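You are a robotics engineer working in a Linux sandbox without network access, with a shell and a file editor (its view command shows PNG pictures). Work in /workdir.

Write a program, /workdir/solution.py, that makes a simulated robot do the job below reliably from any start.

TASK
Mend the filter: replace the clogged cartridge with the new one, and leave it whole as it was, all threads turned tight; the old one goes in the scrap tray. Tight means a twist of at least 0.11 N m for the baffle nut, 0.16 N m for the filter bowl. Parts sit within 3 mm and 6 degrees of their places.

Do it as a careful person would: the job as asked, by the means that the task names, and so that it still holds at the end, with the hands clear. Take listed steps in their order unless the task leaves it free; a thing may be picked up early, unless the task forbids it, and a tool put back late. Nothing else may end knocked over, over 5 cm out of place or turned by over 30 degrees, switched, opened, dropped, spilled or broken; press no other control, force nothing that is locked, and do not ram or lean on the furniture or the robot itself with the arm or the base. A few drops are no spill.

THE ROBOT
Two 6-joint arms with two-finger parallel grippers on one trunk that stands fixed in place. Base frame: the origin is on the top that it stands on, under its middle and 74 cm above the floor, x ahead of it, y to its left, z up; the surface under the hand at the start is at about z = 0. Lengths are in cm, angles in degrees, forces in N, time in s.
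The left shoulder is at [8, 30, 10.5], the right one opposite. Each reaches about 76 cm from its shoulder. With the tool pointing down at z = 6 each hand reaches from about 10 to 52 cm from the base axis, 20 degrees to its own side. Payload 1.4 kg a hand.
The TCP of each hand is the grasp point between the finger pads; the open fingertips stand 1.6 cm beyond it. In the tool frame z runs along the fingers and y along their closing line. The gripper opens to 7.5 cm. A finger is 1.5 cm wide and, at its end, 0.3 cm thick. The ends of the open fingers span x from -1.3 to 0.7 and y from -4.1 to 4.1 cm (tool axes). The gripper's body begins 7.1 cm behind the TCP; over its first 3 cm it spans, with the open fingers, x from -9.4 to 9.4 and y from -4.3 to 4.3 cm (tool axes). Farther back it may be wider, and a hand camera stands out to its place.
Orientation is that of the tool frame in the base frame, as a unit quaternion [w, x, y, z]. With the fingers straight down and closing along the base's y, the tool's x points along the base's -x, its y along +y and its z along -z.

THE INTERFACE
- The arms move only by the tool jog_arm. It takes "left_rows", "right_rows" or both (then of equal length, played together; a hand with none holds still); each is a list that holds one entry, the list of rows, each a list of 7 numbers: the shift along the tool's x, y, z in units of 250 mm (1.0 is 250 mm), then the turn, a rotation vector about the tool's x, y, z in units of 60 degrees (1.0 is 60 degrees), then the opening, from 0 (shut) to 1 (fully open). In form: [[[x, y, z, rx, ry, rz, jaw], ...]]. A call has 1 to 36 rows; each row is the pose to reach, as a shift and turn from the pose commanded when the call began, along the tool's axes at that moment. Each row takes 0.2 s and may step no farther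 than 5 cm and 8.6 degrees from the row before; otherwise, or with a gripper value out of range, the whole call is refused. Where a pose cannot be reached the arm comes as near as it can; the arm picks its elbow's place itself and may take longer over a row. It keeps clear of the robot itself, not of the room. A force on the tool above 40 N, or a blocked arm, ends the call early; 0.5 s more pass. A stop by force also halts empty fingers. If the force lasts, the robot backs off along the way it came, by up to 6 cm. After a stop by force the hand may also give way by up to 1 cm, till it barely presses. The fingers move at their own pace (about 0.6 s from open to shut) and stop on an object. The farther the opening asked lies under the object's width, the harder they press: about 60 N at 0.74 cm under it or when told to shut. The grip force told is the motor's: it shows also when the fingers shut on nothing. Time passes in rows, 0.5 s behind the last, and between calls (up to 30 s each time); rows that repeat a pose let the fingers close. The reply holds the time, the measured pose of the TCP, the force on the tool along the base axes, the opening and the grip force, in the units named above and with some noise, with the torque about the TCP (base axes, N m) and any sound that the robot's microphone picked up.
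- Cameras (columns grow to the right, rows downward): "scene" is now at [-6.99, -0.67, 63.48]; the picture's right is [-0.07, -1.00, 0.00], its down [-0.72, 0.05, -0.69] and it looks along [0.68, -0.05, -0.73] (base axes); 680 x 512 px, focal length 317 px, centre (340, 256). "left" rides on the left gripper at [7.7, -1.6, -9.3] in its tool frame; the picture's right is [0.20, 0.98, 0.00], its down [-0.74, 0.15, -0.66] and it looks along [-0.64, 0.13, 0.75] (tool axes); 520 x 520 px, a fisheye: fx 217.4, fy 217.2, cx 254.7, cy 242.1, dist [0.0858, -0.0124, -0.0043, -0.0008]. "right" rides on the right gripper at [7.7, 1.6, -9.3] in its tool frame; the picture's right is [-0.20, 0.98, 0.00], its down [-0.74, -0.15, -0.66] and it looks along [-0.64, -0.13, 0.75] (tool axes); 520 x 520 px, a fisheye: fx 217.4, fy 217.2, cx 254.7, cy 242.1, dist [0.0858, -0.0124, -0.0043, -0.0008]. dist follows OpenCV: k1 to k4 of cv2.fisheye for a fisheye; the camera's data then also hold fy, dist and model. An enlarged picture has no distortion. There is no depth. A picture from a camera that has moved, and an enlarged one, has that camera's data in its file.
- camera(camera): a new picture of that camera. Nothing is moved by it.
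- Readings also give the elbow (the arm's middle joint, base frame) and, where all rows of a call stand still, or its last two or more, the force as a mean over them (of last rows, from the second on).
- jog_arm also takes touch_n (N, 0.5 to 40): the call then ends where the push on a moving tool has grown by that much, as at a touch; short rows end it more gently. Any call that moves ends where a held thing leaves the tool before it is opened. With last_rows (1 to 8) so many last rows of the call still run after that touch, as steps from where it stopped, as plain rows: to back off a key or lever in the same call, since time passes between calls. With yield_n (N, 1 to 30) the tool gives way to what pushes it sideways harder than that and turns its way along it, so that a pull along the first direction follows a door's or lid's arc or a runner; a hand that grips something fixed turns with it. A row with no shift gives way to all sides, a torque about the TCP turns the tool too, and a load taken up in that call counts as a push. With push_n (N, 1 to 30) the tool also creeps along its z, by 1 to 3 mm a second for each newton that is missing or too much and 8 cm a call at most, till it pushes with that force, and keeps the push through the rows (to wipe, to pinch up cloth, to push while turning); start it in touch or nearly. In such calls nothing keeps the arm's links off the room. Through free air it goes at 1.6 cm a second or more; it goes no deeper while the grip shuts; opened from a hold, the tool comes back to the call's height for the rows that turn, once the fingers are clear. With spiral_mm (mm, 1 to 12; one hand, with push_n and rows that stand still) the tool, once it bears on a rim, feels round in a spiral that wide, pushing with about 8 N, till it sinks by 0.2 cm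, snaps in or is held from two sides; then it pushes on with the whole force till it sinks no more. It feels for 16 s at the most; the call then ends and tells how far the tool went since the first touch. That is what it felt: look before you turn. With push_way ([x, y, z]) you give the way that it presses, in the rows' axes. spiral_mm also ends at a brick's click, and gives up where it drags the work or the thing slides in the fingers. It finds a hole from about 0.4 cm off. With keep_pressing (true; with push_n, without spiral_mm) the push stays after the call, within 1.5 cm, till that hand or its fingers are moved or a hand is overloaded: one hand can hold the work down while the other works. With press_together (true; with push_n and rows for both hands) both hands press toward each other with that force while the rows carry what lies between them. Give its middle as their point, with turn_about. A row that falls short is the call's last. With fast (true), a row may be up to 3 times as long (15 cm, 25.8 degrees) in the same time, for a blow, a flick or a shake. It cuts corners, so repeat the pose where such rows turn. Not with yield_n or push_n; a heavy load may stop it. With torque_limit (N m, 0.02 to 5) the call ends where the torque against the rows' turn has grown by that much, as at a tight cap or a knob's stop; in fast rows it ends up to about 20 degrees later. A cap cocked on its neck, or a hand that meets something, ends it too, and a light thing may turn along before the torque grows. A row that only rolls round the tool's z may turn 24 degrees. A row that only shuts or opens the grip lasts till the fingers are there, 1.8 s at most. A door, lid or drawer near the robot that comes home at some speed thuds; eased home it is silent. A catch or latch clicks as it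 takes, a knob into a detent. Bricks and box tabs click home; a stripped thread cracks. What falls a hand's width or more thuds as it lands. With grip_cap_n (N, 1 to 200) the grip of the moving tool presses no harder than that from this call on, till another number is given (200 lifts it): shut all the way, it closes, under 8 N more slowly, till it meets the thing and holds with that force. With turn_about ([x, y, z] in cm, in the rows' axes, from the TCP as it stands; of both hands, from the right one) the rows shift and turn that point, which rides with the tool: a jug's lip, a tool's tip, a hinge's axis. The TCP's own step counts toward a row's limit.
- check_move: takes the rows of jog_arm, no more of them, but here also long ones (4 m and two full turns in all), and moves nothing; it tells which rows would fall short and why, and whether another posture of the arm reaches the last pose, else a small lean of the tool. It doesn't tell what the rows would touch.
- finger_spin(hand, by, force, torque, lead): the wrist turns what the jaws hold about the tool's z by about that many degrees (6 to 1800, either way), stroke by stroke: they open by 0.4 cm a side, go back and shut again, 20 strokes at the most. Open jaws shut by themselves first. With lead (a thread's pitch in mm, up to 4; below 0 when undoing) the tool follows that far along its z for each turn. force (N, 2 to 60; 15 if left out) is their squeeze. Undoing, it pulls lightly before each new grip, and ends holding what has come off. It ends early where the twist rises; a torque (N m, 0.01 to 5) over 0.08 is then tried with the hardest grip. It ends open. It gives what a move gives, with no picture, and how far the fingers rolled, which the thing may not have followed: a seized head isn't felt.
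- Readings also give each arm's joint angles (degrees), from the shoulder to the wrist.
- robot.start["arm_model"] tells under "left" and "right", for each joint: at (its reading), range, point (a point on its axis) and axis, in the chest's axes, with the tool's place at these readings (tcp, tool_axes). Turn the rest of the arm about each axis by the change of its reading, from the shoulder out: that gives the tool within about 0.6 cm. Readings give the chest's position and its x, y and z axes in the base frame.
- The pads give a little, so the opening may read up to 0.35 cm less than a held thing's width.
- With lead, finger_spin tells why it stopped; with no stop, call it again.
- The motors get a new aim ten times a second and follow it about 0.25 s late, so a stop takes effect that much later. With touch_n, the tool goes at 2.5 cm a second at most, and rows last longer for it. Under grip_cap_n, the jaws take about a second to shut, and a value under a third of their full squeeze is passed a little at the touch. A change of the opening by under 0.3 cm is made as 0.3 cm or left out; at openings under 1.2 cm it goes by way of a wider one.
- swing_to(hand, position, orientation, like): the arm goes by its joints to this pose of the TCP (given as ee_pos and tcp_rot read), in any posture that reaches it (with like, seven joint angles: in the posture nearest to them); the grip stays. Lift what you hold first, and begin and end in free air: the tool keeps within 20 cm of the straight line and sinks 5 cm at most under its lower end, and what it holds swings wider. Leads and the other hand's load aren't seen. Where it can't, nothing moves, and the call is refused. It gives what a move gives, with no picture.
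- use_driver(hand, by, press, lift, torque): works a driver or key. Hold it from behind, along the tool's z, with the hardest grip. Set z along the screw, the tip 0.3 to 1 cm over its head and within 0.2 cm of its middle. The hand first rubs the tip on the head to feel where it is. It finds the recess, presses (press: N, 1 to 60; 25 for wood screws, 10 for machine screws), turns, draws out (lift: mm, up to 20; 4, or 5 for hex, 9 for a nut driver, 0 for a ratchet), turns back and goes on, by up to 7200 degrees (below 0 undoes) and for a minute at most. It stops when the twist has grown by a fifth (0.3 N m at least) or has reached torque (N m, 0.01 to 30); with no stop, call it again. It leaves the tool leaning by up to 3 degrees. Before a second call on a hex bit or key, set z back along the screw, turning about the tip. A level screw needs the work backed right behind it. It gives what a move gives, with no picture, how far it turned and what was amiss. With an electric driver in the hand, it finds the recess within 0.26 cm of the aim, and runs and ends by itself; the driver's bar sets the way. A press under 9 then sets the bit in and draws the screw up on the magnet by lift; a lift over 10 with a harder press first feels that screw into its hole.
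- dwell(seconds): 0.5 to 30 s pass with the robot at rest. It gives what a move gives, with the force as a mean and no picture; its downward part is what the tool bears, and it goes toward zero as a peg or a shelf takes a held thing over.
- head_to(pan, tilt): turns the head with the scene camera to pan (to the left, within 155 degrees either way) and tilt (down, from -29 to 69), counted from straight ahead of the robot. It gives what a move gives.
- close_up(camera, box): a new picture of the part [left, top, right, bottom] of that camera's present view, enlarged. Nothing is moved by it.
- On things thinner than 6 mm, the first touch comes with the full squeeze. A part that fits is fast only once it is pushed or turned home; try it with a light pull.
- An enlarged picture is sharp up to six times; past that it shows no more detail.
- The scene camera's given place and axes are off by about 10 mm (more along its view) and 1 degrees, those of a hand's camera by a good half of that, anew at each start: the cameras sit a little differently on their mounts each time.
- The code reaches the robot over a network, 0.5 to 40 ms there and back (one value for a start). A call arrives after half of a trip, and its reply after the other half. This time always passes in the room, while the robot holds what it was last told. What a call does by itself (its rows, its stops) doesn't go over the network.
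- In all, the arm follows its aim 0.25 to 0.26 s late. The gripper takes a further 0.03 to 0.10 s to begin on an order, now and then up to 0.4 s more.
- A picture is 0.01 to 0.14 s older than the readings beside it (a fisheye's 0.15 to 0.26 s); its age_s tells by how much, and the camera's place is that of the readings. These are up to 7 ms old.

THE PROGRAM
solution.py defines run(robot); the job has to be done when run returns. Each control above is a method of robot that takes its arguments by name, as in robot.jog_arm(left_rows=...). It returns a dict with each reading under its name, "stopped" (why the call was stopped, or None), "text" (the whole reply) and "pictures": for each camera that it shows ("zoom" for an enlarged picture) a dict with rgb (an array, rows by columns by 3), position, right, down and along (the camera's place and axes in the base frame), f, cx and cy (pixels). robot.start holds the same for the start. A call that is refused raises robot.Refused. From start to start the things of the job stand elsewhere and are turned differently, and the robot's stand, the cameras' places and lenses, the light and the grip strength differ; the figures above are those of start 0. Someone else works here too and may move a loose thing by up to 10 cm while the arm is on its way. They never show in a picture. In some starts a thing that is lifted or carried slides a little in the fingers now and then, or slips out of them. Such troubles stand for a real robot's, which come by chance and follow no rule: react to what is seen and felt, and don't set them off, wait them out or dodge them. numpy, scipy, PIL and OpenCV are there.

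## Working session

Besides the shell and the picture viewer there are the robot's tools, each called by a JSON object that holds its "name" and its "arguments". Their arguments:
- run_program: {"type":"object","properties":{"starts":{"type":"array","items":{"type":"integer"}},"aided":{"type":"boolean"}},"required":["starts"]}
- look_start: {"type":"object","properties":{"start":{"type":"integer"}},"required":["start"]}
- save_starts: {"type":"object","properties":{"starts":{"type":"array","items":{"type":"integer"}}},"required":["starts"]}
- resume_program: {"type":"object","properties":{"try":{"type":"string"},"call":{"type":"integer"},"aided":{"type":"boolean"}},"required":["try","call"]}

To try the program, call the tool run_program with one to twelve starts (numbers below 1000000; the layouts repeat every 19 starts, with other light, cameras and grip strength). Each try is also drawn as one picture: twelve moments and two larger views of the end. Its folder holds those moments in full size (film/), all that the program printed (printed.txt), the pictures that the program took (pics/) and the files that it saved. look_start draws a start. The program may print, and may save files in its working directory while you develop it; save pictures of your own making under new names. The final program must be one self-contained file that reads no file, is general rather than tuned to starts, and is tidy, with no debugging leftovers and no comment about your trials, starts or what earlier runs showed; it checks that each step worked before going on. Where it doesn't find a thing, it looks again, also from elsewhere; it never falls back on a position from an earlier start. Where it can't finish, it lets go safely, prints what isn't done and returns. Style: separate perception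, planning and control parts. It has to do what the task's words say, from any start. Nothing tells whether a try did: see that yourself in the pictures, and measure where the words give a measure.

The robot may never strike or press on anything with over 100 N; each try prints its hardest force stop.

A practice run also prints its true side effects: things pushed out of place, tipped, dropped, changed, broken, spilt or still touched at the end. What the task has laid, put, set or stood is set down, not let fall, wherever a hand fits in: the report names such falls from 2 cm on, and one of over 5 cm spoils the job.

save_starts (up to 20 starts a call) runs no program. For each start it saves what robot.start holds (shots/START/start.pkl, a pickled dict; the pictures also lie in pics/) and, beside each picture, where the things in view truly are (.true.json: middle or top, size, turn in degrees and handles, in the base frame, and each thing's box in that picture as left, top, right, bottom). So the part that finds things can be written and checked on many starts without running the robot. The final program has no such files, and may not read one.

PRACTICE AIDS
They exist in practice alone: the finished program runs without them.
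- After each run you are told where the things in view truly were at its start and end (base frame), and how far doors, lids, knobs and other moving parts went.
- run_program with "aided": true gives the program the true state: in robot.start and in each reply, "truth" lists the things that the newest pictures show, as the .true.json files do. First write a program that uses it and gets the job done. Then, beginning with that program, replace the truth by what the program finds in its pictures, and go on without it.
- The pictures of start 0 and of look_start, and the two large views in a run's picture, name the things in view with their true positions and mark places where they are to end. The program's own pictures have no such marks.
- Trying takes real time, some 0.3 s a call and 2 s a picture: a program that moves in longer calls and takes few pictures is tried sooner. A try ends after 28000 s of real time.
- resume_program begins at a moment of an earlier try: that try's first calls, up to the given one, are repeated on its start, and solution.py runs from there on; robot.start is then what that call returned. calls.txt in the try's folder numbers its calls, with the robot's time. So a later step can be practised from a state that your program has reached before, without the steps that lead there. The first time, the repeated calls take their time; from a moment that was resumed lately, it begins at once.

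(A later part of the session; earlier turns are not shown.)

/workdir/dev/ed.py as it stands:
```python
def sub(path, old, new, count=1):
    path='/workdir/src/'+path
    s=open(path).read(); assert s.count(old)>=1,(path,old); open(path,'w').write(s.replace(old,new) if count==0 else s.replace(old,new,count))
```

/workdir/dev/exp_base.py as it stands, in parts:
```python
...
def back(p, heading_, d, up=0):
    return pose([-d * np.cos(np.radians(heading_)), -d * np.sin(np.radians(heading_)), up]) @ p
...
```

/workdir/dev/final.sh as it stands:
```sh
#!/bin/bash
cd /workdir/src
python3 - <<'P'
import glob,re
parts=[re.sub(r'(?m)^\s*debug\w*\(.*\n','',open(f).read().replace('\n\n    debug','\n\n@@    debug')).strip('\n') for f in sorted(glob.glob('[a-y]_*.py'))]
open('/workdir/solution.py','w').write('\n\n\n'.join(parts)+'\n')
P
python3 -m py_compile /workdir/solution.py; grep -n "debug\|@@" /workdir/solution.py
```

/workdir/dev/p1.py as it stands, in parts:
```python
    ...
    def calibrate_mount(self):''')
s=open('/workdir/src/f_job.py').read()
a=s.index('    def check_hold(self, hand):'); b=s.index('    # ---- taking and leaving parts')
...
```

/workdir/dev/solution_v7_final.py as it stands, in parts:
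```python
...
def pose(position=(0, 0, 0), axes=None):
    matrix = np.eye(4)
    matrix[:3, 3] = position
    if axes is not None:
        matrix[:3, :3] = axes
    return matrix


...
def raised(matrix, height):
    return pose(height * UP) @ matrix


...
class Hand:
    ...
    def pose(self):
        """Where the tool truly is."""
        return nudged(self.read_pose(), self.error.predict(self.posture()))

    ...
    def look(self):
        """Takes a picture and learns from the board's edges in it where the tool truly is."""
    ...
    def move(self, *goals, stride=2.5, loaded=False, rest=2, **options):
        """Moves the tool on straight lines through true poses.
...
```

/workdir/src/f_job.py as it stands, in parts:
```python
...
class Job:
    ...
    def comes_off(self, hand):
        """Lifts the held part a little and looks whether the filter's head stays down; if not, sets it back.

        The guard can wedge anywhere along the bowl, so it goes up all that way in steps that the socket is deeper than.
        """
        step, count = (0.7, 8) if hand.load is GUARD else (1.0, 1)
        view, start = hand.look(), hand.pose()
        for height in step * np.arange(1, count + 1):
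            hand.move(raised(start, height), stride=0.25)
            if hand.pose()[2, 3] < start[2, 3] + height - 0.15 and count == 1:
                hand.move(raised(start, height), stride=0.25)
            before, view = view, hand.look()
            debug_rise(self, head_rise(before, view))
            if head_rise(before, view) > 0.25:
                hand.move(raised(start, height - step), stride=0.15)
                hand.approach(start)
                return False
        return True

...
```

```bash
cd /workdir; cat dev/exp8.py | head -80; cat dev/over.sh; ls runs | tail -30; cat dev/ed.py
```

```text
def run(robot):
    global debug_play, debug_fix, debug, debug_fit
    debug_fix = debug = debug_fit = debug_play = lambda *a: None
    job = Job(robot); debug_begin(job); job.prepare()
    def play(h, poses, reply, options):
        if len(poses) > 1 or "grip_cap_n" in options or not DBG.get("on"):
            if h.side == "left" and "grip_cap_n" in options: DBG["on"] = True
            return
        q = h.joints(); J = h.arm.forward(q)[1]
        w = np.r_[h.reading("mean force"), h.reading("torque")] * [.01, .01, .01, 1, 1, 1]
        c = h.arm.solve(poses[-1], q)
        print(h.side[0], "dq", np.degrees(c - q).round(1), "tau", (-w @ J).round(1), "F", np.round(h.reading("mean force")), "T", h.reading("torque"), extras(reply)[:100])
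    debug_play = play
    job.unlatch_guard()
    print(np.degrees(job.hands["left"].joints()).round())
#!/bin/bash
for d in /workdir/runs/$1*; do echo "$(basename $d) $(grep -E '^(PULL|CLICK|TIGHT)' $d/log.txt | sed -E 's/filter |baffle |stroke |TIGHT |drag //g; s/ True//' | tr '\n' ';') seats: $(grep SEAT $d/log.txt | awk '{print $3}' | uniq -c | awk '{printf "%s ",$1}') slides: $(grep HOLD $d/log.txt | awk '$4<-0.22{printf "%s%s ",$3,$4}') low: $(grep HOLD $d/log.txt | awk '$6<0.3{printf "%s%s ",$3,$6}') search: $(grep -c SEARCH $d/log.txt) setb: $(grep -c SETBACK $d/log.txt) $(grep 'STEP end' $d/log.txt | awk '{print $3}')"; done
057_start99
058_start140
058_start141
058_start142
058_start143
058_start144
058_start145
058_start146
058_start147
058_start148
058_start149
058_start150
058_start151
059_start140
060_start140
061_start140
062_start140
063_start140
064_start140
065_start148
066_start148
067_start106
067_start107
067_start108
067_start109
067_start148
067_start88
068_start145
069_start145
070_start143
def sub(path, old, new, count=1):
    path='/workdir/src/'+path
    s=open(path).read(); assert s.count(old)>=1,(path,old); open(path,'w').write(s.replace(old,new) if count==0 else s.replace(old,new,count))
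```

```bash
cd /workdir/dev; python3 - <<'P'
from ed import sub
sub('f_job.py','''        """Lifts the held part a little and looks whether the filter's head stays down; if not, sets it back.

        The guard can wedge anywhere along the bowl, so it goes up all that way in steps that the socket is deeper than.
        """
        step, count = (0.7, 8) if hand.load is GUARD else (1.0, 1)
        view, start = hand.look(), hand.pose()
        for height in step * np.arange(1, count + 1):
            hand.move(raised(start, height), stride=0.25)
            if hand.pose()[2, 3] < start[2, 3] + height - 0.15 and count == 1:
                hand.move(raised(start, height), stride=0.25)
''','''        """Lifts the held part and looks whether the filter's head stays down; if not, sets the part back.

        The guard can wedge anywhere along the bowl, so it goes up all that way in steps,
        each too short to draw the head out of its socket.
        """
        step, count = (0.7, 8) if hand.load is GUARD else (1.0, 1)
        view, start = hand.look(), hand.pose()
        for height in step * np.arange(1, count + 1):
            hand.move(raised(start, height), stride=0.25)
            if hand.load is not GUARD and hand.pose()[2, 3] < start[2, 3] + height - 0.15:
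                hand.move(raised(start, height), stride=0.25)
''')
P
cd /workdir; dev/final.sh; awk 'length>120' solution.py; wc solution.py; python3 -m pyflakes solution.py 2>&1 | head; rm -rf src_v8; cp -r src src_v8; cp solution.py dev/solution_v8_final.py; cat solution.py | sed -n 120,700p
```

```text
 1695  9199 78293 solution.py
python3.13: No module named pyflakes
    return np.array([[0, -v[2], v[1]], [v[2], 0, -v[0]], [-v[1], v[0], 0]])


# -------------------------------------------------------------- perception

class View:
    """A picture with its camera's model and pose."""

    def __init__(self, picture, camera_pose=None):
        self.rgb = picture["rgb"]
        self.focal = np.array([picture["f"], picture.get("fy", picture["f"])])
        self.centre = np.array([picture["cx"], picture["cy"]]) - 0.5
        self.dist = picture.get("dist")
        axes = np.array([picture["right"], picture["down"], picture["along"]]).T
        self.told = pose(picture["position"], Rotation.from_matrix(axes).as_matrix())
        self.pose = self.told if camera_pose is None else camera_pose
        self.smooth = gaussian_filter(self.rgb.astype(np.float32), (0.8, 0.8, 0)) + 4
        self.hidden = cv2.dilate(np.uint8(self.smooth.max(axis=-1) < 10), np.ones((7, 7))) > 0
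        self.board_colour = None

    def pixels(self, in_camera):
        if self.dist is None:
            flat = in_camera[..., :2] / np.maximum(in_camera[..., 2:], 1e-3)
        else:
            radius = np.hypot(in_camera[..., 0], in_camera[..., 1]) + 1e-9
            angle = np.arctan2(radius, in_camera[..., 2])
            bend = np.polyval([*self.dist[::-1], 1.0], np.minimum(angle, 1.4) ** 2)
            flat = in_camera[..., :2] * (angle * bend / radius)[..., None]
        return flat * self.focal + self.centre

    def project(self, points, camera_pose=None):
        camera_pose = self.pose if camera_pose is None else camera_pose
        return self.pixels(transform(inverse(camera_pose), points))

    def sample(self, pixels):
        """Smoothed colours at these pixels; black outside the picture."""
        where = [pixels[..., 1], pixels[..., 0]]
        return np.stack([map_coordinates(self.smooth[..., c], where, order=1, cval=4.0)
                         for c in range(3)], axis=-1)

    def hide(self, points):
        """Leaves what lies behind the hull of these points out of all fits."""
        pixels = np.int32(np.round(np.clip(self.project(points), -4000, 4000)))
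        self.hidden |= cv2.fillConvexPoly(np.zeros(self.hidden.shape, np.uint8), cv2.convexHull(pixels), 1) > 0

    def hide_fingers(self, tool, opening):
        for side in (-1, 1):
            sections = [[(x, side * (opening / 2 + y), z) for x in (back, 0.8) for y in (-0.05, thick)]
                        for z, back, thick in FINGER_SECTIONS]
            for near, far in zip(sections, sections[1:]):
                self.hide(transform(tool, near + far))

    def measure_board_colour(self):
        pixels = self.project(plane_grid((0, 0), 10, 24, BOARD_TOP, 1.0).reshape(-1, 3))
        is_open = map_coordinates(self.hidden, pixels.T[::-1], order=0, cval=1) == 0
        return np.median(self.sample(pixels[is_open]), axis=0)

    @cached_property
    def tones(self):
        """How light and how warm each pixel is, compared with the board; NaN where hidden."""
        colours = self.smooth / self.board_colour
        tones = np.float32(np.stack([np.log(colours).mean(axis=-1), warmth(colours)], axis=-1))
        tones[self.hidden] = np.nan
        return tones

    def resample(self, points):
        """The picture as it falls on a grid of points."""
        pixels = self.project(points).astype(np.float32)
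        return cv2.remap(self.smooth, pixels[..., 0], pixels[..., 1], cv2.INTER_LINEAR,
                         borderValue=(4, 4, 4))


def warmth(colours):
    """About 0 on the board, below -0.4 on the blue table, above 0.7 on the yellow tray."""
    return np.log(colours[..., 0] / colours[..., 2])


def plane_grid(centre, half_x, half_y, height, step):
    x, y = np.meshgrid(np.arange(-half_x, half_x + step / 2, step),
                       np.arange(-half_y, half_y + step / 2, step), indexing="ij")
    return np.stack([centre[0] + x, centre[1] + y, np.full_like(x, height)], axis=-1)


def rectangle(half, height, step):
    """Points along the sides of a level rectangle, and the outward direction at each."""
    points, outward = [], []
    for axis, sign in product((0, 1), (-1, 1)):
        along = np.arange(-half[1 - axis] + step, half[1 - axis] - 0.8 * step, step)
        side = np.full((len(along), 3), height)
        side[:, axis], side[:, 1 - axis] = sign * half[axis], along
        points.append(side)
        outward.append(np.tile(sign * np.eye(3)[axis], (len(along), 1)))
    return np.vstack(points), np.vstack(outward)


def image_normals(view, points, outward, tangents):
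    """Where edge points fall in the picture, and the outward normal of the edge there."""
    pixels = view.project(points)
    along = unit(view.project(points + 0.01 * tangents) - pixels)
    normals = np.c_[along[:, 1], -along[:, 0]]
    away = ((view.project(points + 0.01 * outward) - pixels) * normals).sum(axis=1)
    return pixels, normals * np.where(away < 0, -1.0, 1.0)[:, None]


def peak_offsets(strength, offsets):
    """For each row: the offset of its highest peak, between samples, and that peak's height."""
    rows = np.arange(len(strength))
    best = strength[:, 1:-1].argmax(axis=1) + 1
    before, top, after = (strength[rows, best + k] for k in (-1, 0, 1))
    shift = 0.5 * (before - after) / np.minimum(before - 2 * top + after, -1e-6)
    is_peak = (before > 0) & (after > 0) & (top >= before) & (top >= after)
    return offsets[best] + np.clip(shift, -1, 1) * (offsets[1] - offsets[0]), top * is_peak


def robust_step(residuals, size, scale, stiffness):
    """One Gauss-Newton step that discounts outliers; also the residuals and the information."""
    now = residuals(np.zeros(size))
    slopes = np.array([(residuals(1e-4 * e) - now) / 1e-4 for e in np.eye(size)]).T
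    weights = 1 / (1 + (now / scale) ** 2)
    information = slopes.T @ (slopes * weights[:, None]) + np.diag(stiffness)
    return -np.linalg.solve(information, slopes.T @ (weights * now)), now, information


def fit_edges(view, start, spans):
    """Fits the view's pose to the board's edges, which are sought so many pixels away in each round.

    Returns how many edge points agree (0 if too few), the pose and its covariance.
    """
    view.pose = start
    points, outward = rectangle(BOARD_HALF, BOARD_TOP, 0.5)
    tangents = np.cross(UP, outward)
    for span in spans:
        pixels, normals = image_normals(view, points, outward, tangents)
        offsets = np.arange(-span - 4, span + 4.1, 0.5)
        colours = view.sample(pixels[:, None] + offsets[:, None] * normals[:, None])
        tint, lit = warmth(colours), colours.max(axis=-1) > 22
        inner, outer = tint[:, :-12], tint[:, 12:]
        is_rim = ((inner > -0.25) & (inner < 0.5) & (outer < inner - 0.22)
                  & lit[:, :-12] & lit[:, 12:])
        fall = (colours[:, 5:-7, 0] - colours[:, 7:-5, 0]) * is_rim
        found, height = peak_offsets(fall, offsets[6:-6])
        seen = (height > 4) & (np.convolve(height > 4, np.ones(7), "same") >= 5)    # lone points are seldom the board's
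        if seen.sum() < 40:
            return 0, start, None
        targets = (pixels + found[:, None] * normals)[seen]

        def misses(step):
            moved = view.project(points[seen], nudged(view.pose, step))
            return ((moved - targets) * normals[seen]).sum(axis=1)

        for scale in (span / 2, span / 4, span / 8):
            step, miss, information = robust_step(misses, 6, scale, [1] * 3 + [100] * 3)
            view.pose = nudged(view.pose, step)
    agreeing = (np.abs(miss) < 0.5).sum()
    if agreeing < max(40, 0.6 * seen.sum()):
        return 0, start, None
    return agreeing, view.pose, 0.5 ** 2 * np.linalg.inv(information)


def locate_camera(view, is_rough=False):
    """Sets the view's pose from the board's edges; a rough pose is tried from many sides.

    Returns the covariance of that pose, or None if the edges were not found.
    """
    guess = view.pose
    tries = [(guess, (8, 5, 3, 3)), (guess, (16, 10, 6, 4, 3, 3))]
    if is_rough:
        shifts = np.random.default_rng(0).normal(size=(24, 6)) * (1, 1, 0.4, 0.025, 0.025, 0.025)
        tries += [(nudged(guess, shift), (36, 24, 14, 8, 5, 3, 3)[k % 3:]) for k, shift in enumerate(shifts)]
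    fits = [fit_edges(view, *start) for start in tries]
    fits = [fit for fit in fits if is_rough or distance_between(fit[1], guess) < 2.2]
    _, view.pose, covariance = max(fits, key=lambda fit: fit[0], default=(0, guess, None))
    return covariance


def find_board(view):
    """The board's pose in the robot's base frame, from a picture of the scene camera."""
    step, centre = 0.5, (36.0, 0.0)
    tint = np.clip(warmth(view.resample(plane_grid(centre, 40, 60, BOARD_TOP, step))), -0.5, -0.1)
    points, outward = rectangle(BOARD_HALF, BOARD_TOP, 0.5)
    best = (-np.inf, None)
    for yaw in np.arange(-30, 31, 3):
        turn = rotation(np.radians(yaw) * UP)
        kernel = np.zeros((101, 131), np.float32)
        for side in (-1, 1):
            cells = np.round((points + side * outward) @ turn.T / step).astype(int)
            np.add.at(kernel, (cells[:, 0] + 50, cells[:, 1] + 65), -side)
        score = cv2.filter2D(tint, -1, kernel)
        i, j = np.unravel_index(score.argmax(), score.shape)
        if score[i, j] > best[0]:
            best = (score[i, j], pose([centre[0] - 40 + i * step, -60 + j * step, 0], turn))
    view.pose = inverse(best[1]) @ view.told
    if locate_camera(view, is_rough=True) is None:
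        return None
    tilted = view.told @ inverse(view.pose)
    sight = tilted[:3, 3] - view.told[:3, 3]
    foot = view.told[:3, 3] - sight * view.told[2, 3] / sight[2]
    return pose(foot, rotation(np.arctan2(tilted[1, 0], tilted[0, 0]) * UP))


def find_camera_mount(view):
    """The hand camera's pose on the tool, from the tips of the open fingers.

    The view's pose must be the nominal mount.  Returns None if the tips do not agree.
    """
    camera, middle = view.pose[:3, 3], FINGERTIP * [1, 0, 1]
    across = np.array([0.0, 1.0, 0.0])
    onward = np.cross(across, unit((middle - camera) * [1, 0, 1]))
    a, b = np.meshgrid(np.arange(-256, 256) * 0.025, np.arange(80, -88, -1) * 0.025)
    grid = middle + a[..., None] * across + b[..., None] * onward
    brightness = view.resample(grid).max(axis=-1)
    sights = []
    for half in (np.s_[:, :256], np.s_[:, 256:]):
        patch = brightness[half]
        level = (np.percentile(patch[-25:], 12) + np.median(patch[:70])) / 2
        for _ in range(2):
            dark = cv2.morphologyEx(np.uint8(patch < level), cv2.MORPH_OPEN, np.ones((5, 5)))
            count, labels = cv2.connectedComponents(dark)
            sizes = np.bincount(labels[-1], minlength=count)[1:]
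            if not sizes.any():
                return None
            rows, columns = np.nonzero(labels == sizes.argmax() + 1)
            top = rows.min()
            tip, shank = rows < top + 8, (rows > top + 10) & (rows < top + 25)
            column = int(columns[tip].mean())
            if top < 15 or not shank.any() or not 15 <= column <= 240:
                return None
            level = (np.median(patch[rows[shank], columns[shank]])
                     + np.median(patch[top - 14:top - 5, column - 15:column + 15])) / 2
        sights.append(unit(grid[half][rows[tip], columns[tip]].mean(axis=0) - camera))
    tips = [FINGERTIP * [1, -1, 1], FINGERTIP]
    crosswise = [np.eye(3) - np.outer(sight, sight) for sight in sights]
    place = np.linalg.solve(sum(crosswise), sum(m @ tip for m, tip in zip(crosswise, tips)))
    if np.linalg.norm(crosswise[0] @ (place - tips[0])) > 0.09 or np.linalg.norm(place - camera) > 3:
        return None
    return pose(place, view.pose[:3, :3])


# A tone: how light and how warm a surface is beside the board, and the spread of each.
BLUE = (-0.55, -0.8, 0.3, 0.25)
CLEAR = (0.0, -0.26, 0.3, 0.1)
BLACK = (-1.15, -0.42, 0.3, 0.3)
BROWN = (-0.65, 0.25, 0.35, 0.15)
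LIT_BROWN = (-0.25, 0.25, 0.5, 0.3)
WHITE = (0.0, -0.1, 1.0, 0.06)
LIT_WHITE = (0.4, -0.1, 0.5, 0.12)
YELLOW = (-0.35, 0.8, 0.6, 0.28)
ANY = (0.0, 0.0, np.inf, np.inf)
EDGE_CONTRAST = (0.1, 0.06)


@dataclass(frozen=True, eq=False)
class Part:
    """A round part: cylinders (radius, foot, top, tone) on its own z axis, and how it is held."""
    name: str
    cylinders: tuple
    seat: float             # the height of its foot in the finished filter
    hold: float             # how far above its foot it is gripped
    depth: float            # how far beyond the TCP the fingers take it
    width: float            # the opening that the gripper reads on it
    squeeze: float          # N
    score: float            # the least outline score at which it counts as seen
    bore: tuple = ()        # the radius of a dark hole in its top, and the tone round that

    @property
    def radius(self):
        return max(cylinder[0] for cylinder in self.cylinders)

    @property
    def height(self):
        return max(cylinder[2] for cylinder in self.cylinders)

    @property
    def slack(self):
        """How far it can slide down before it leaves the fingers."""
        return max(top for radius, _, top, _ in self.cylinders if radius > 1) - self.hold - self.depth + 1.9

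    def rims(self):
        """Points round the foot and the top of each cylinder."""
        angles = np.linspace(0, 2 * np.pi, 12, endpoint=False)
        return np.array([(radius * np.cos(angle), radius * np.sin(angle), height)
                         for radius, foot, top, _ in self.cylinders for height in (foot, top) for angle in angles])

    def distance(self, points):
        beyond = np.c_[np.hypot(points[:, 0], points[:, 1]), np.abs(points[:, 2] - self.height / 2)]
        return box_distance(beyond - (self.radius, self.height / 2))

    def outline(self, eyes):
        """The silhouette seen from each eye: points, the outward directions, the tones inside."""
        points, outward, tones = [], [], []
        bearing = np.arctan2(eyes[:, 1:2], eyes[:, 0:1])
        distance, level = np.hypot(eyes[:, 1:2], eyes[:, 0:1]), eyes[:, 2:]
        spread = np.linspace(-0.94, 0.94, 14)

        def add(radius, angles, heights, sideways, upward, tone):
            angles, heights, upward = np.broadcast_arrays(bearing + angles, heights, upward)
            cos, sin = np.cos(angles), np.sin(angles)
            points.append(np.stack([radius * cos, radius * sin, heights], axis=-1))
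            outward.append(np.stack([sideways * cos, sideways * sin, upward], axis=-1))
            tones.extend([tone] * angles.shape[1])

        for radius, foot, top, tone in self.cylinders:
            graze = np.arccos(np.minimum(radius / distance, 0.999))
            count = int(np.clip(5 * (top - foot) / radius, 1, 12))
            for side in (-1, 1):
                add(radius, side * graze, foot + (top - foot) * (np.arange(count) + 0.5) / count, 1, 0, tone)
            for height, upward in ((foot, -1), (top, 1)):
                if height in (0, self.height):
                    is_cap_seen = upward * (level - height) > 0
                    angles = np.where(is_cap_seen, np.pi + spread * (np.pi - graze), spread * graze)
                    add(radius, angles, height, 1, upward, tone)
        add(radius, spread * graze, self.height, 1, -1, ANY)
        if self.bore:
            add(self.bore[0], np.linspace(0, 2 * np.pi, 24, endpoint=False), self.height, -1, 0, self.bore[1])
        return np.concatenate(points, axis=1), np.concatenate(outward, axis=1), np.array(tones)


class Tray:
    """The scrap tray, an open box with its long side along its own x."""
    name = "scrap tray"
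    height = TRAY_HEIGHT
    radius = TRAY_HALF[0]
    score = 0.5

    @staticmethod
    def rims():
        return np.vstack([rectangle(TRAY_HALF, height, 0.7)[0] for height in (0.0, TRAY_HEIGHT)])

    @staticmethod
    def distance(points):
        from_wall = np.abs(box_distance(np.abs(points[:, :2]) - TRAY_HALF) + 0.15) - 0.15
        return box_distance(np.c_[from_wall, points[:, 2] - TRAY_HEIGHT])

    @staticmethod
    def outline(eyes):
        points, outward = rectangle(TRAY_HALF, 0.0, 1.0)
        is_far = ((eyes[:, None] - points) * outward).sum(axis=-1, keepdims=True) < 0
        points = points + np.where(is_far, TRAY_HEIGHT * UP, -0.3 * outward)
        return points, outward + (2 * is_far - 1) * UP, np.tile(YELLOW, (len(outward), 1))


GUARD = Part("bowl guard", ((2.6, 0.0, 5.8, BLUE),),
             seat=5.0, hold=4.1, depth=0.6, width=5.1, squeeze=30, score=0.3)
BOWL = Part("filter bowl", ((1.97, 0.0, 0.6, CLEAR), (2.2, 0.6, 6.3, CLEAR),
                            (0.66, 8.15, 8.6, BLACK), (0.38, 8.6, 9.4, BLACK)),
            seat=4.3, hold=3.7, depth=0.6, width=4.3, squeeze=25, score=0.25)
NUT = Part("baffle nut", ((1.6, 0.0, 0.3, BLACK), (1.22, 0.3, 1.5, BLACK)),
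           seat=8.3, hold=1.3, depth=1.1, width=2.4, squeeze=45, score=0.3)
OLD = Part("clogged cartridge", ((1.3, 0.0, 3.4, BROWN),),
           seat=4.9, hold=2.3, depth=0.6, width=2.55, squeeze=15, score=0.22, bore=(0.75, LIT_BROWN))
NEW = Part("new cartridge", ((1.3, 0.0, 3.4, WHITE),),
           seat=4.9, hold=2.3, depth=0.6, width=2.55, squeeze=15, score=0.27, bore=(0.75, LIT_WHITE))
TRAY = Tray()


def outline_scores(view, part, poses, gap, edges=0.0):
    """For each pose of the part: how well its outline shows, from -1 to 1.

    The tones are compared gap centimetres inside and outside the outline.  edges is the
    share that any edge along the outline earns, whatever its tones.
    """
    to_camera = inverse(view.pose) @ poses
    turns, shifts = to_camera[:, :3, :3], to_camera[:, :3, 3]
    points, outward, tones = part.outline(-np.einsum("nij,ni->nj", turns, shifts))
    points = points @ turns.transpose(0, 2, 1) + shifts[:, None]
    outward, sight = outward @ turns.transpose(0, 2, 1), unit(points)
    outward = unit(outward - sight * (outward * sight).sum(axis=-1, keepdims=True))

    def tones_at(direction):
        pixels = np.float32(view.pixels(points + gap * direction))
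        return cv2.remap(view.tones, pixels, None, cv2.INTER_LINEAR, borderValue=(np.nan, np.nan))

    def unlikeness(seen):
        return np.minimum(np.linalg.norm((seen - tones[:, :2]) / tones[:, 2:], axis=-1), 3.0)

    inside, outside = tones_at(-outward), tones_at(outward)
    contrast = np.tanh(unlikeness(outside) - unlikeness(inside))
    if edges:
        along = np.cross(sight, outward)
        across, lengthwise = (np.linalg.norm(change / EDGE_CONTRAST, axis=-1)
                              for change in (outside - inside, tones_at(along) - tones_at(-along)))
        sharpness = (across - lengthwise) / (across + 1)
        contrast = (1 - edges) * contrast + edges * sharpness
    return np.nansum(contrast, axis=1) / np.maximum(np.isfinite(contrast).sum(axis=1), 0.6 * len(tones))


def fit_part(view, part, start, spans, pivot=(0, 0, 0), edges=0.4):
    """The pose near start where the part's outline shows best, and its score.

    spans tells how far it may lie off along its own axes and be turned about them.
    """
    spans = np.array(spans, float)
    lever = np.array([1, 1, 1, *[np.radians(max(part.height / 2, part.radius))] * 3])
    pixel = distance_between(start, view.pose) / view.focal[0]
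    finest = max(0.05, 0.02 * part.radius, 1.3 * pixel)
    chance = np.random.default_rng(0)
    steps = np.vstack([0 * spans, chance.uniform(-1, 1, (300 * np.count_nonzero(spans), 6)) * spans])
    for gap in np.maximum([0.2, 0.15, 0.11, 0.08, 0.06, 0, 0, 0], finest):
        poses = np.tile(np.eye(4), (len(steps), 1, 1))
        poses[:, :3, :3] = Rotation.from_rotvec(steps[:, 3:], degrees=True).as_matrix()
        poses[:, :3, 3] = steps[:, :3] + pivot - poses[:, :3, :3] @ pivot
        poses = start @ poses
        scores = outline_scores(view, part, poses, gap, edges)
        order = np.argsort(-scores)
        best = steps[order[:24]]
        scatter = np.cov(best.T) + np.diag((spans > 0) * (0.15 * gap / lever) ** 2)
        fresh = best[chance.integers(0, 12, 300)] + chance.multivariate_normal(np.zeros(6), scatter, 300)
        steps = np.vstack([best, 0 * spans, np.clip(fresh, -spans, spans)])
    return poses[order[0]], scores[order[0]]


def search_part(view, part, stances, spots):
    """The best pose of the part in one of these stances on one of these spots, and its score."""
    candidates = []
    for stance in stances:
        poses = np.tile(stance, (len(spots), 1, 1))
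        poses[:, :3, 3] += spots
        scores = outline_scores(view, part, poses, 0.25 * np.sqrt(part.radius))
        candidates += [(scores[k], poses[k]) for k in np.argsort(-scores)[:4]]
    candidates.sort(key=lambda candidate: -candidate[0])
    fits = []
    for _, start in candidates[:4]:
        spans = (0, 0, 0.2, 0, 0, 0) if is_on_axis(start[:3, 3]) else level_spans(part, start, 0.6)
        fits.append(fit_part(view, part, start, spans))
    return max(fits, key=lambda fit: fit[1])


def level_spans(part, part_pose, shift):
    """The spans of a fit in which the part only slides and turns on what it rests on."""
    upward = np.abs(part_pose[2, :3]) > 0.7
    shows_turn = part is TRAY or not upward[2]
    return [*(shift * ~upward), *(12 * upward * shows_turn)]


def slide_of(view, part, expected):
    """How far a held part hangs below the pose expected of it, or None if it does not show."""
    reach = part.slack / 2 + 0.3
    place, score = fit_part(view, part, raised(expected, 0.3 - reach), (0.1, 0.1, reach, 0, 0, 0), edges=0.6)
    return expected[2, 3] - place[2, 3] if score > part.score else None


def head_rise(before, after):
    """How far the filter's head has risen between two pictures of one camera."""
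    angles = np.linspace(-1.2, 1.2, 90) + np.arctan2(before.pose[1, 3], before.pose[0, 3])
    ring = np.c_[np.cos(angles), np.sin(angles), 0 * angles]
    ring *= 2.6 / np.abs(ring).max(axis=1, keepdims=True)
    wall = ring[:, None] + np.linspace(2.7, 4.4, 24)[:, None] * UP

    def texture(view, rise):
        light = np.log(view.resample(wall + rise * UP).sum(axis=-1))
        return unit((light - light.mean(axis=1, keepdims=True)).ravel())

    rises = np.arange(-0.3, 1.2, 0.025)
    return rises[np.argmax([texture(before, 0) @ texture(after, rise) for rise in rises])]


# ---------------------------------------------------------------- planning

class Kinematics:
    """One arm's joints, placed in the board frame."""

    MOVING = [0, 1, 3, 4, 5, 6]
    STIFFNESS = np.array([300, 300, 300, 18, 13, 13])   # N m per radian

    def __init__(self, model, chest):
        self.home = np.radians(model["at"])[self.MOVING]
        self.low, self.high = np.radians(model["range"])[self.MOVING].T
        self.points = transform(chest, model["point"])[self.MOVING]
        self.axes = unit(np.array(model["axis"])[self.MOVING] @ chest[:3, :3].T)
        tool_axes = Rotation.from_matrix(np.array(model["tool_axes"]).T).as_matrix()
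        self.tool = chest @ pose(model["tcp"], tool_axes)

    def forward(self, joints):
        """The tool's pose and the Jacobian at these joint angles (radians)."""
        link, points, axes = np.eye(4), np.empty((6, 3)), np.empty((6, 3))
        for i, (point, axis) in enumerate(zip(self.points, self.axes)):
            points[i], axes[i] = transform(link, point), link[:3, :3] @ axis
            turn = rotation(axis * (joints[i] - self.home[i]))
            link = link @ pose(point - turn @ point, turn)
        tool = link @ self.tool
        return tool, np.vstack([np.cross(axes, tool[:3, 3] - points).T, axes.T])

    def solve(self, goal, joints):
        """The joint angles for a pose, from a guess and without regard to their ranges."""
        weights = np.array([1, 1, 1, 20, 20, 20])
        for _ in range(40):
            tool, jacobian = self.forward(joints)
            miss, jacobian = difference(goal, tool) * weights, jacobian * weights[:, None]
            if np.linalg.norm(miss) < 0.01:
                return joints
            step = jacobian.T @ np.linalg.solve(jacobian @ jacobian.T + 0.3 * np.eye(6), miss)
            joints = joints + step * min(1.0, 0.5 / np.abs(step).max())
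        return None

    def heading(self, point):
        """The yaw of the way from the shoulder to a point."""
        x, y, _ = point - self.points[0]
        return np.degrees(np.arctan2(y, x))

    def margin(self, goal):
        """How far a pose keeps from the joints' limits, a stretched elbow and the arm's own stand; 1 is ample."""
        guess = self.home.copy()
        guess[0] = np.radians(self.heading(goal[:3, 3] - 22 * goal[:3, 2])) * self.axes[0, 2]
        joints = self.solve(goal, guess)
        if joints is None:
            return -9.0
        from_stand = np.linalg.norm((transform(goal, CAMERA) - self.points[0])[:2])
        from_limits = np.degrees(min(*(joints - self.low), *(self.high - joints), joints[2] - 0.7))
        return min(from_limits / 10, (from_stand - 11) / 3)

    def strained(self, reading, joints, force):
        """The command under which the soft joints make the tool exert a force at this reading."""
        tool, jacobian = self.forward(joints)
        return reading @ inverse(tool) @ self.forward(joints + force @ jacobian[:3] / 100 / self.STIFFNESS)[0]


@dataclass(eq=False)
class Posture:
    """An arm's joints at one moment, and how the tool answers there to errors of the joints and the stand."""
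    joints: np.ndarray
    moves: int
    by_joints: np.ndarray
    by_stand: np.ndarray

    @classmethod
    def of(cls, arm, joints, moves):
        tool, jacobian = arm.forward(joints)
        stand = np.block([[np.eye(3), -cross_matrix(tool[:3, 3])], [np.zeros((3, 3)), np.eye(3)]])
        return cls(joints, moves, jacobian, stand * [1.5, 1.5, 0.3, 0.005, 0.005, 0.02])

    def gap(self, other):
        return np.degrees(np.linalg.norm(self.joints - other.joints))

    def covariance(self, other):
        """How the tool's error in this posture goes with that in another."""
        gap, age = self.gap(other), abs(self.moves - other.moves)
        spread = (2.0 ** 2 + 0.5 ** 2 * np.exp(-0.5 * (gap / 60) ** 2)
                  + 0.2 ** 2 * np.exp(-0.5 * (gap / 20) ** 2) * 0.85 ** age)
        return (spread * np.radians(1) ** 2 * self.by_joints @ other.by_joints.T
                + (1 + 0.03 * 0.995 ** age) * self.by_stand @ other.by_stand.T)


@dataclass(eq=False)
class Fix:
    """A measurement: in this posture, slopes times the tool's error gave these values."""
    posture: Posture
    slopes: np.ndarray
    values: np.ndarray
    noise: np.ndarray

    def repeats(self, other):
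        return len(self.values) == len(other.values) and self.posture.gap(other.posture) < 2


class PoseError:
    """How far the tool truly lies from its reading: a Gaussian process over the postures."""

    def __init__(self):
        self.fixes = []
        self.weights = []

    def learn(self, new):
        self.fixes = [fix for fix in self.fixes if not new.repeats(fix)][-39:] + [new]
        gram = np.block([[a.slopes @ a.posture.covariance(b.posture) @ b.slopes.T + (a.noise if a is b else 0)
                          for b in self.fixes] for a in self.fixes])
        weights = np.linalg.solve(gram, np.concatenate([fix.values for fix in self.fixes]))
        shares = np.split(weights, np.cumsum([len(fix.values) for fix in self.fixes]))
        self.weights = [share @ fix.slopes for fix, share in zip(self.fixes, shares)]

    def predict(self, posture):
        return sum((posture.covariance(fix.posture) @ weight for fix, weight in zip(self.fixes, self.weights)),
                   np.zeros(6))


STUD_TOP = 9.5
# The bare filter in its socket, as boxes: half their size along x and y, and their top.
HEAD_BOXES = np.array([(3.65, 3.65, 1.9), (2.6, 2.6, 5.0), (1.4, 4.2, 4.4), (0.3, 0.3, STUD_TOP)])
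LEANS = (20, 28, 36)
HOVER = 1.0             # the gap under a part or a fingertip before it comes down
```

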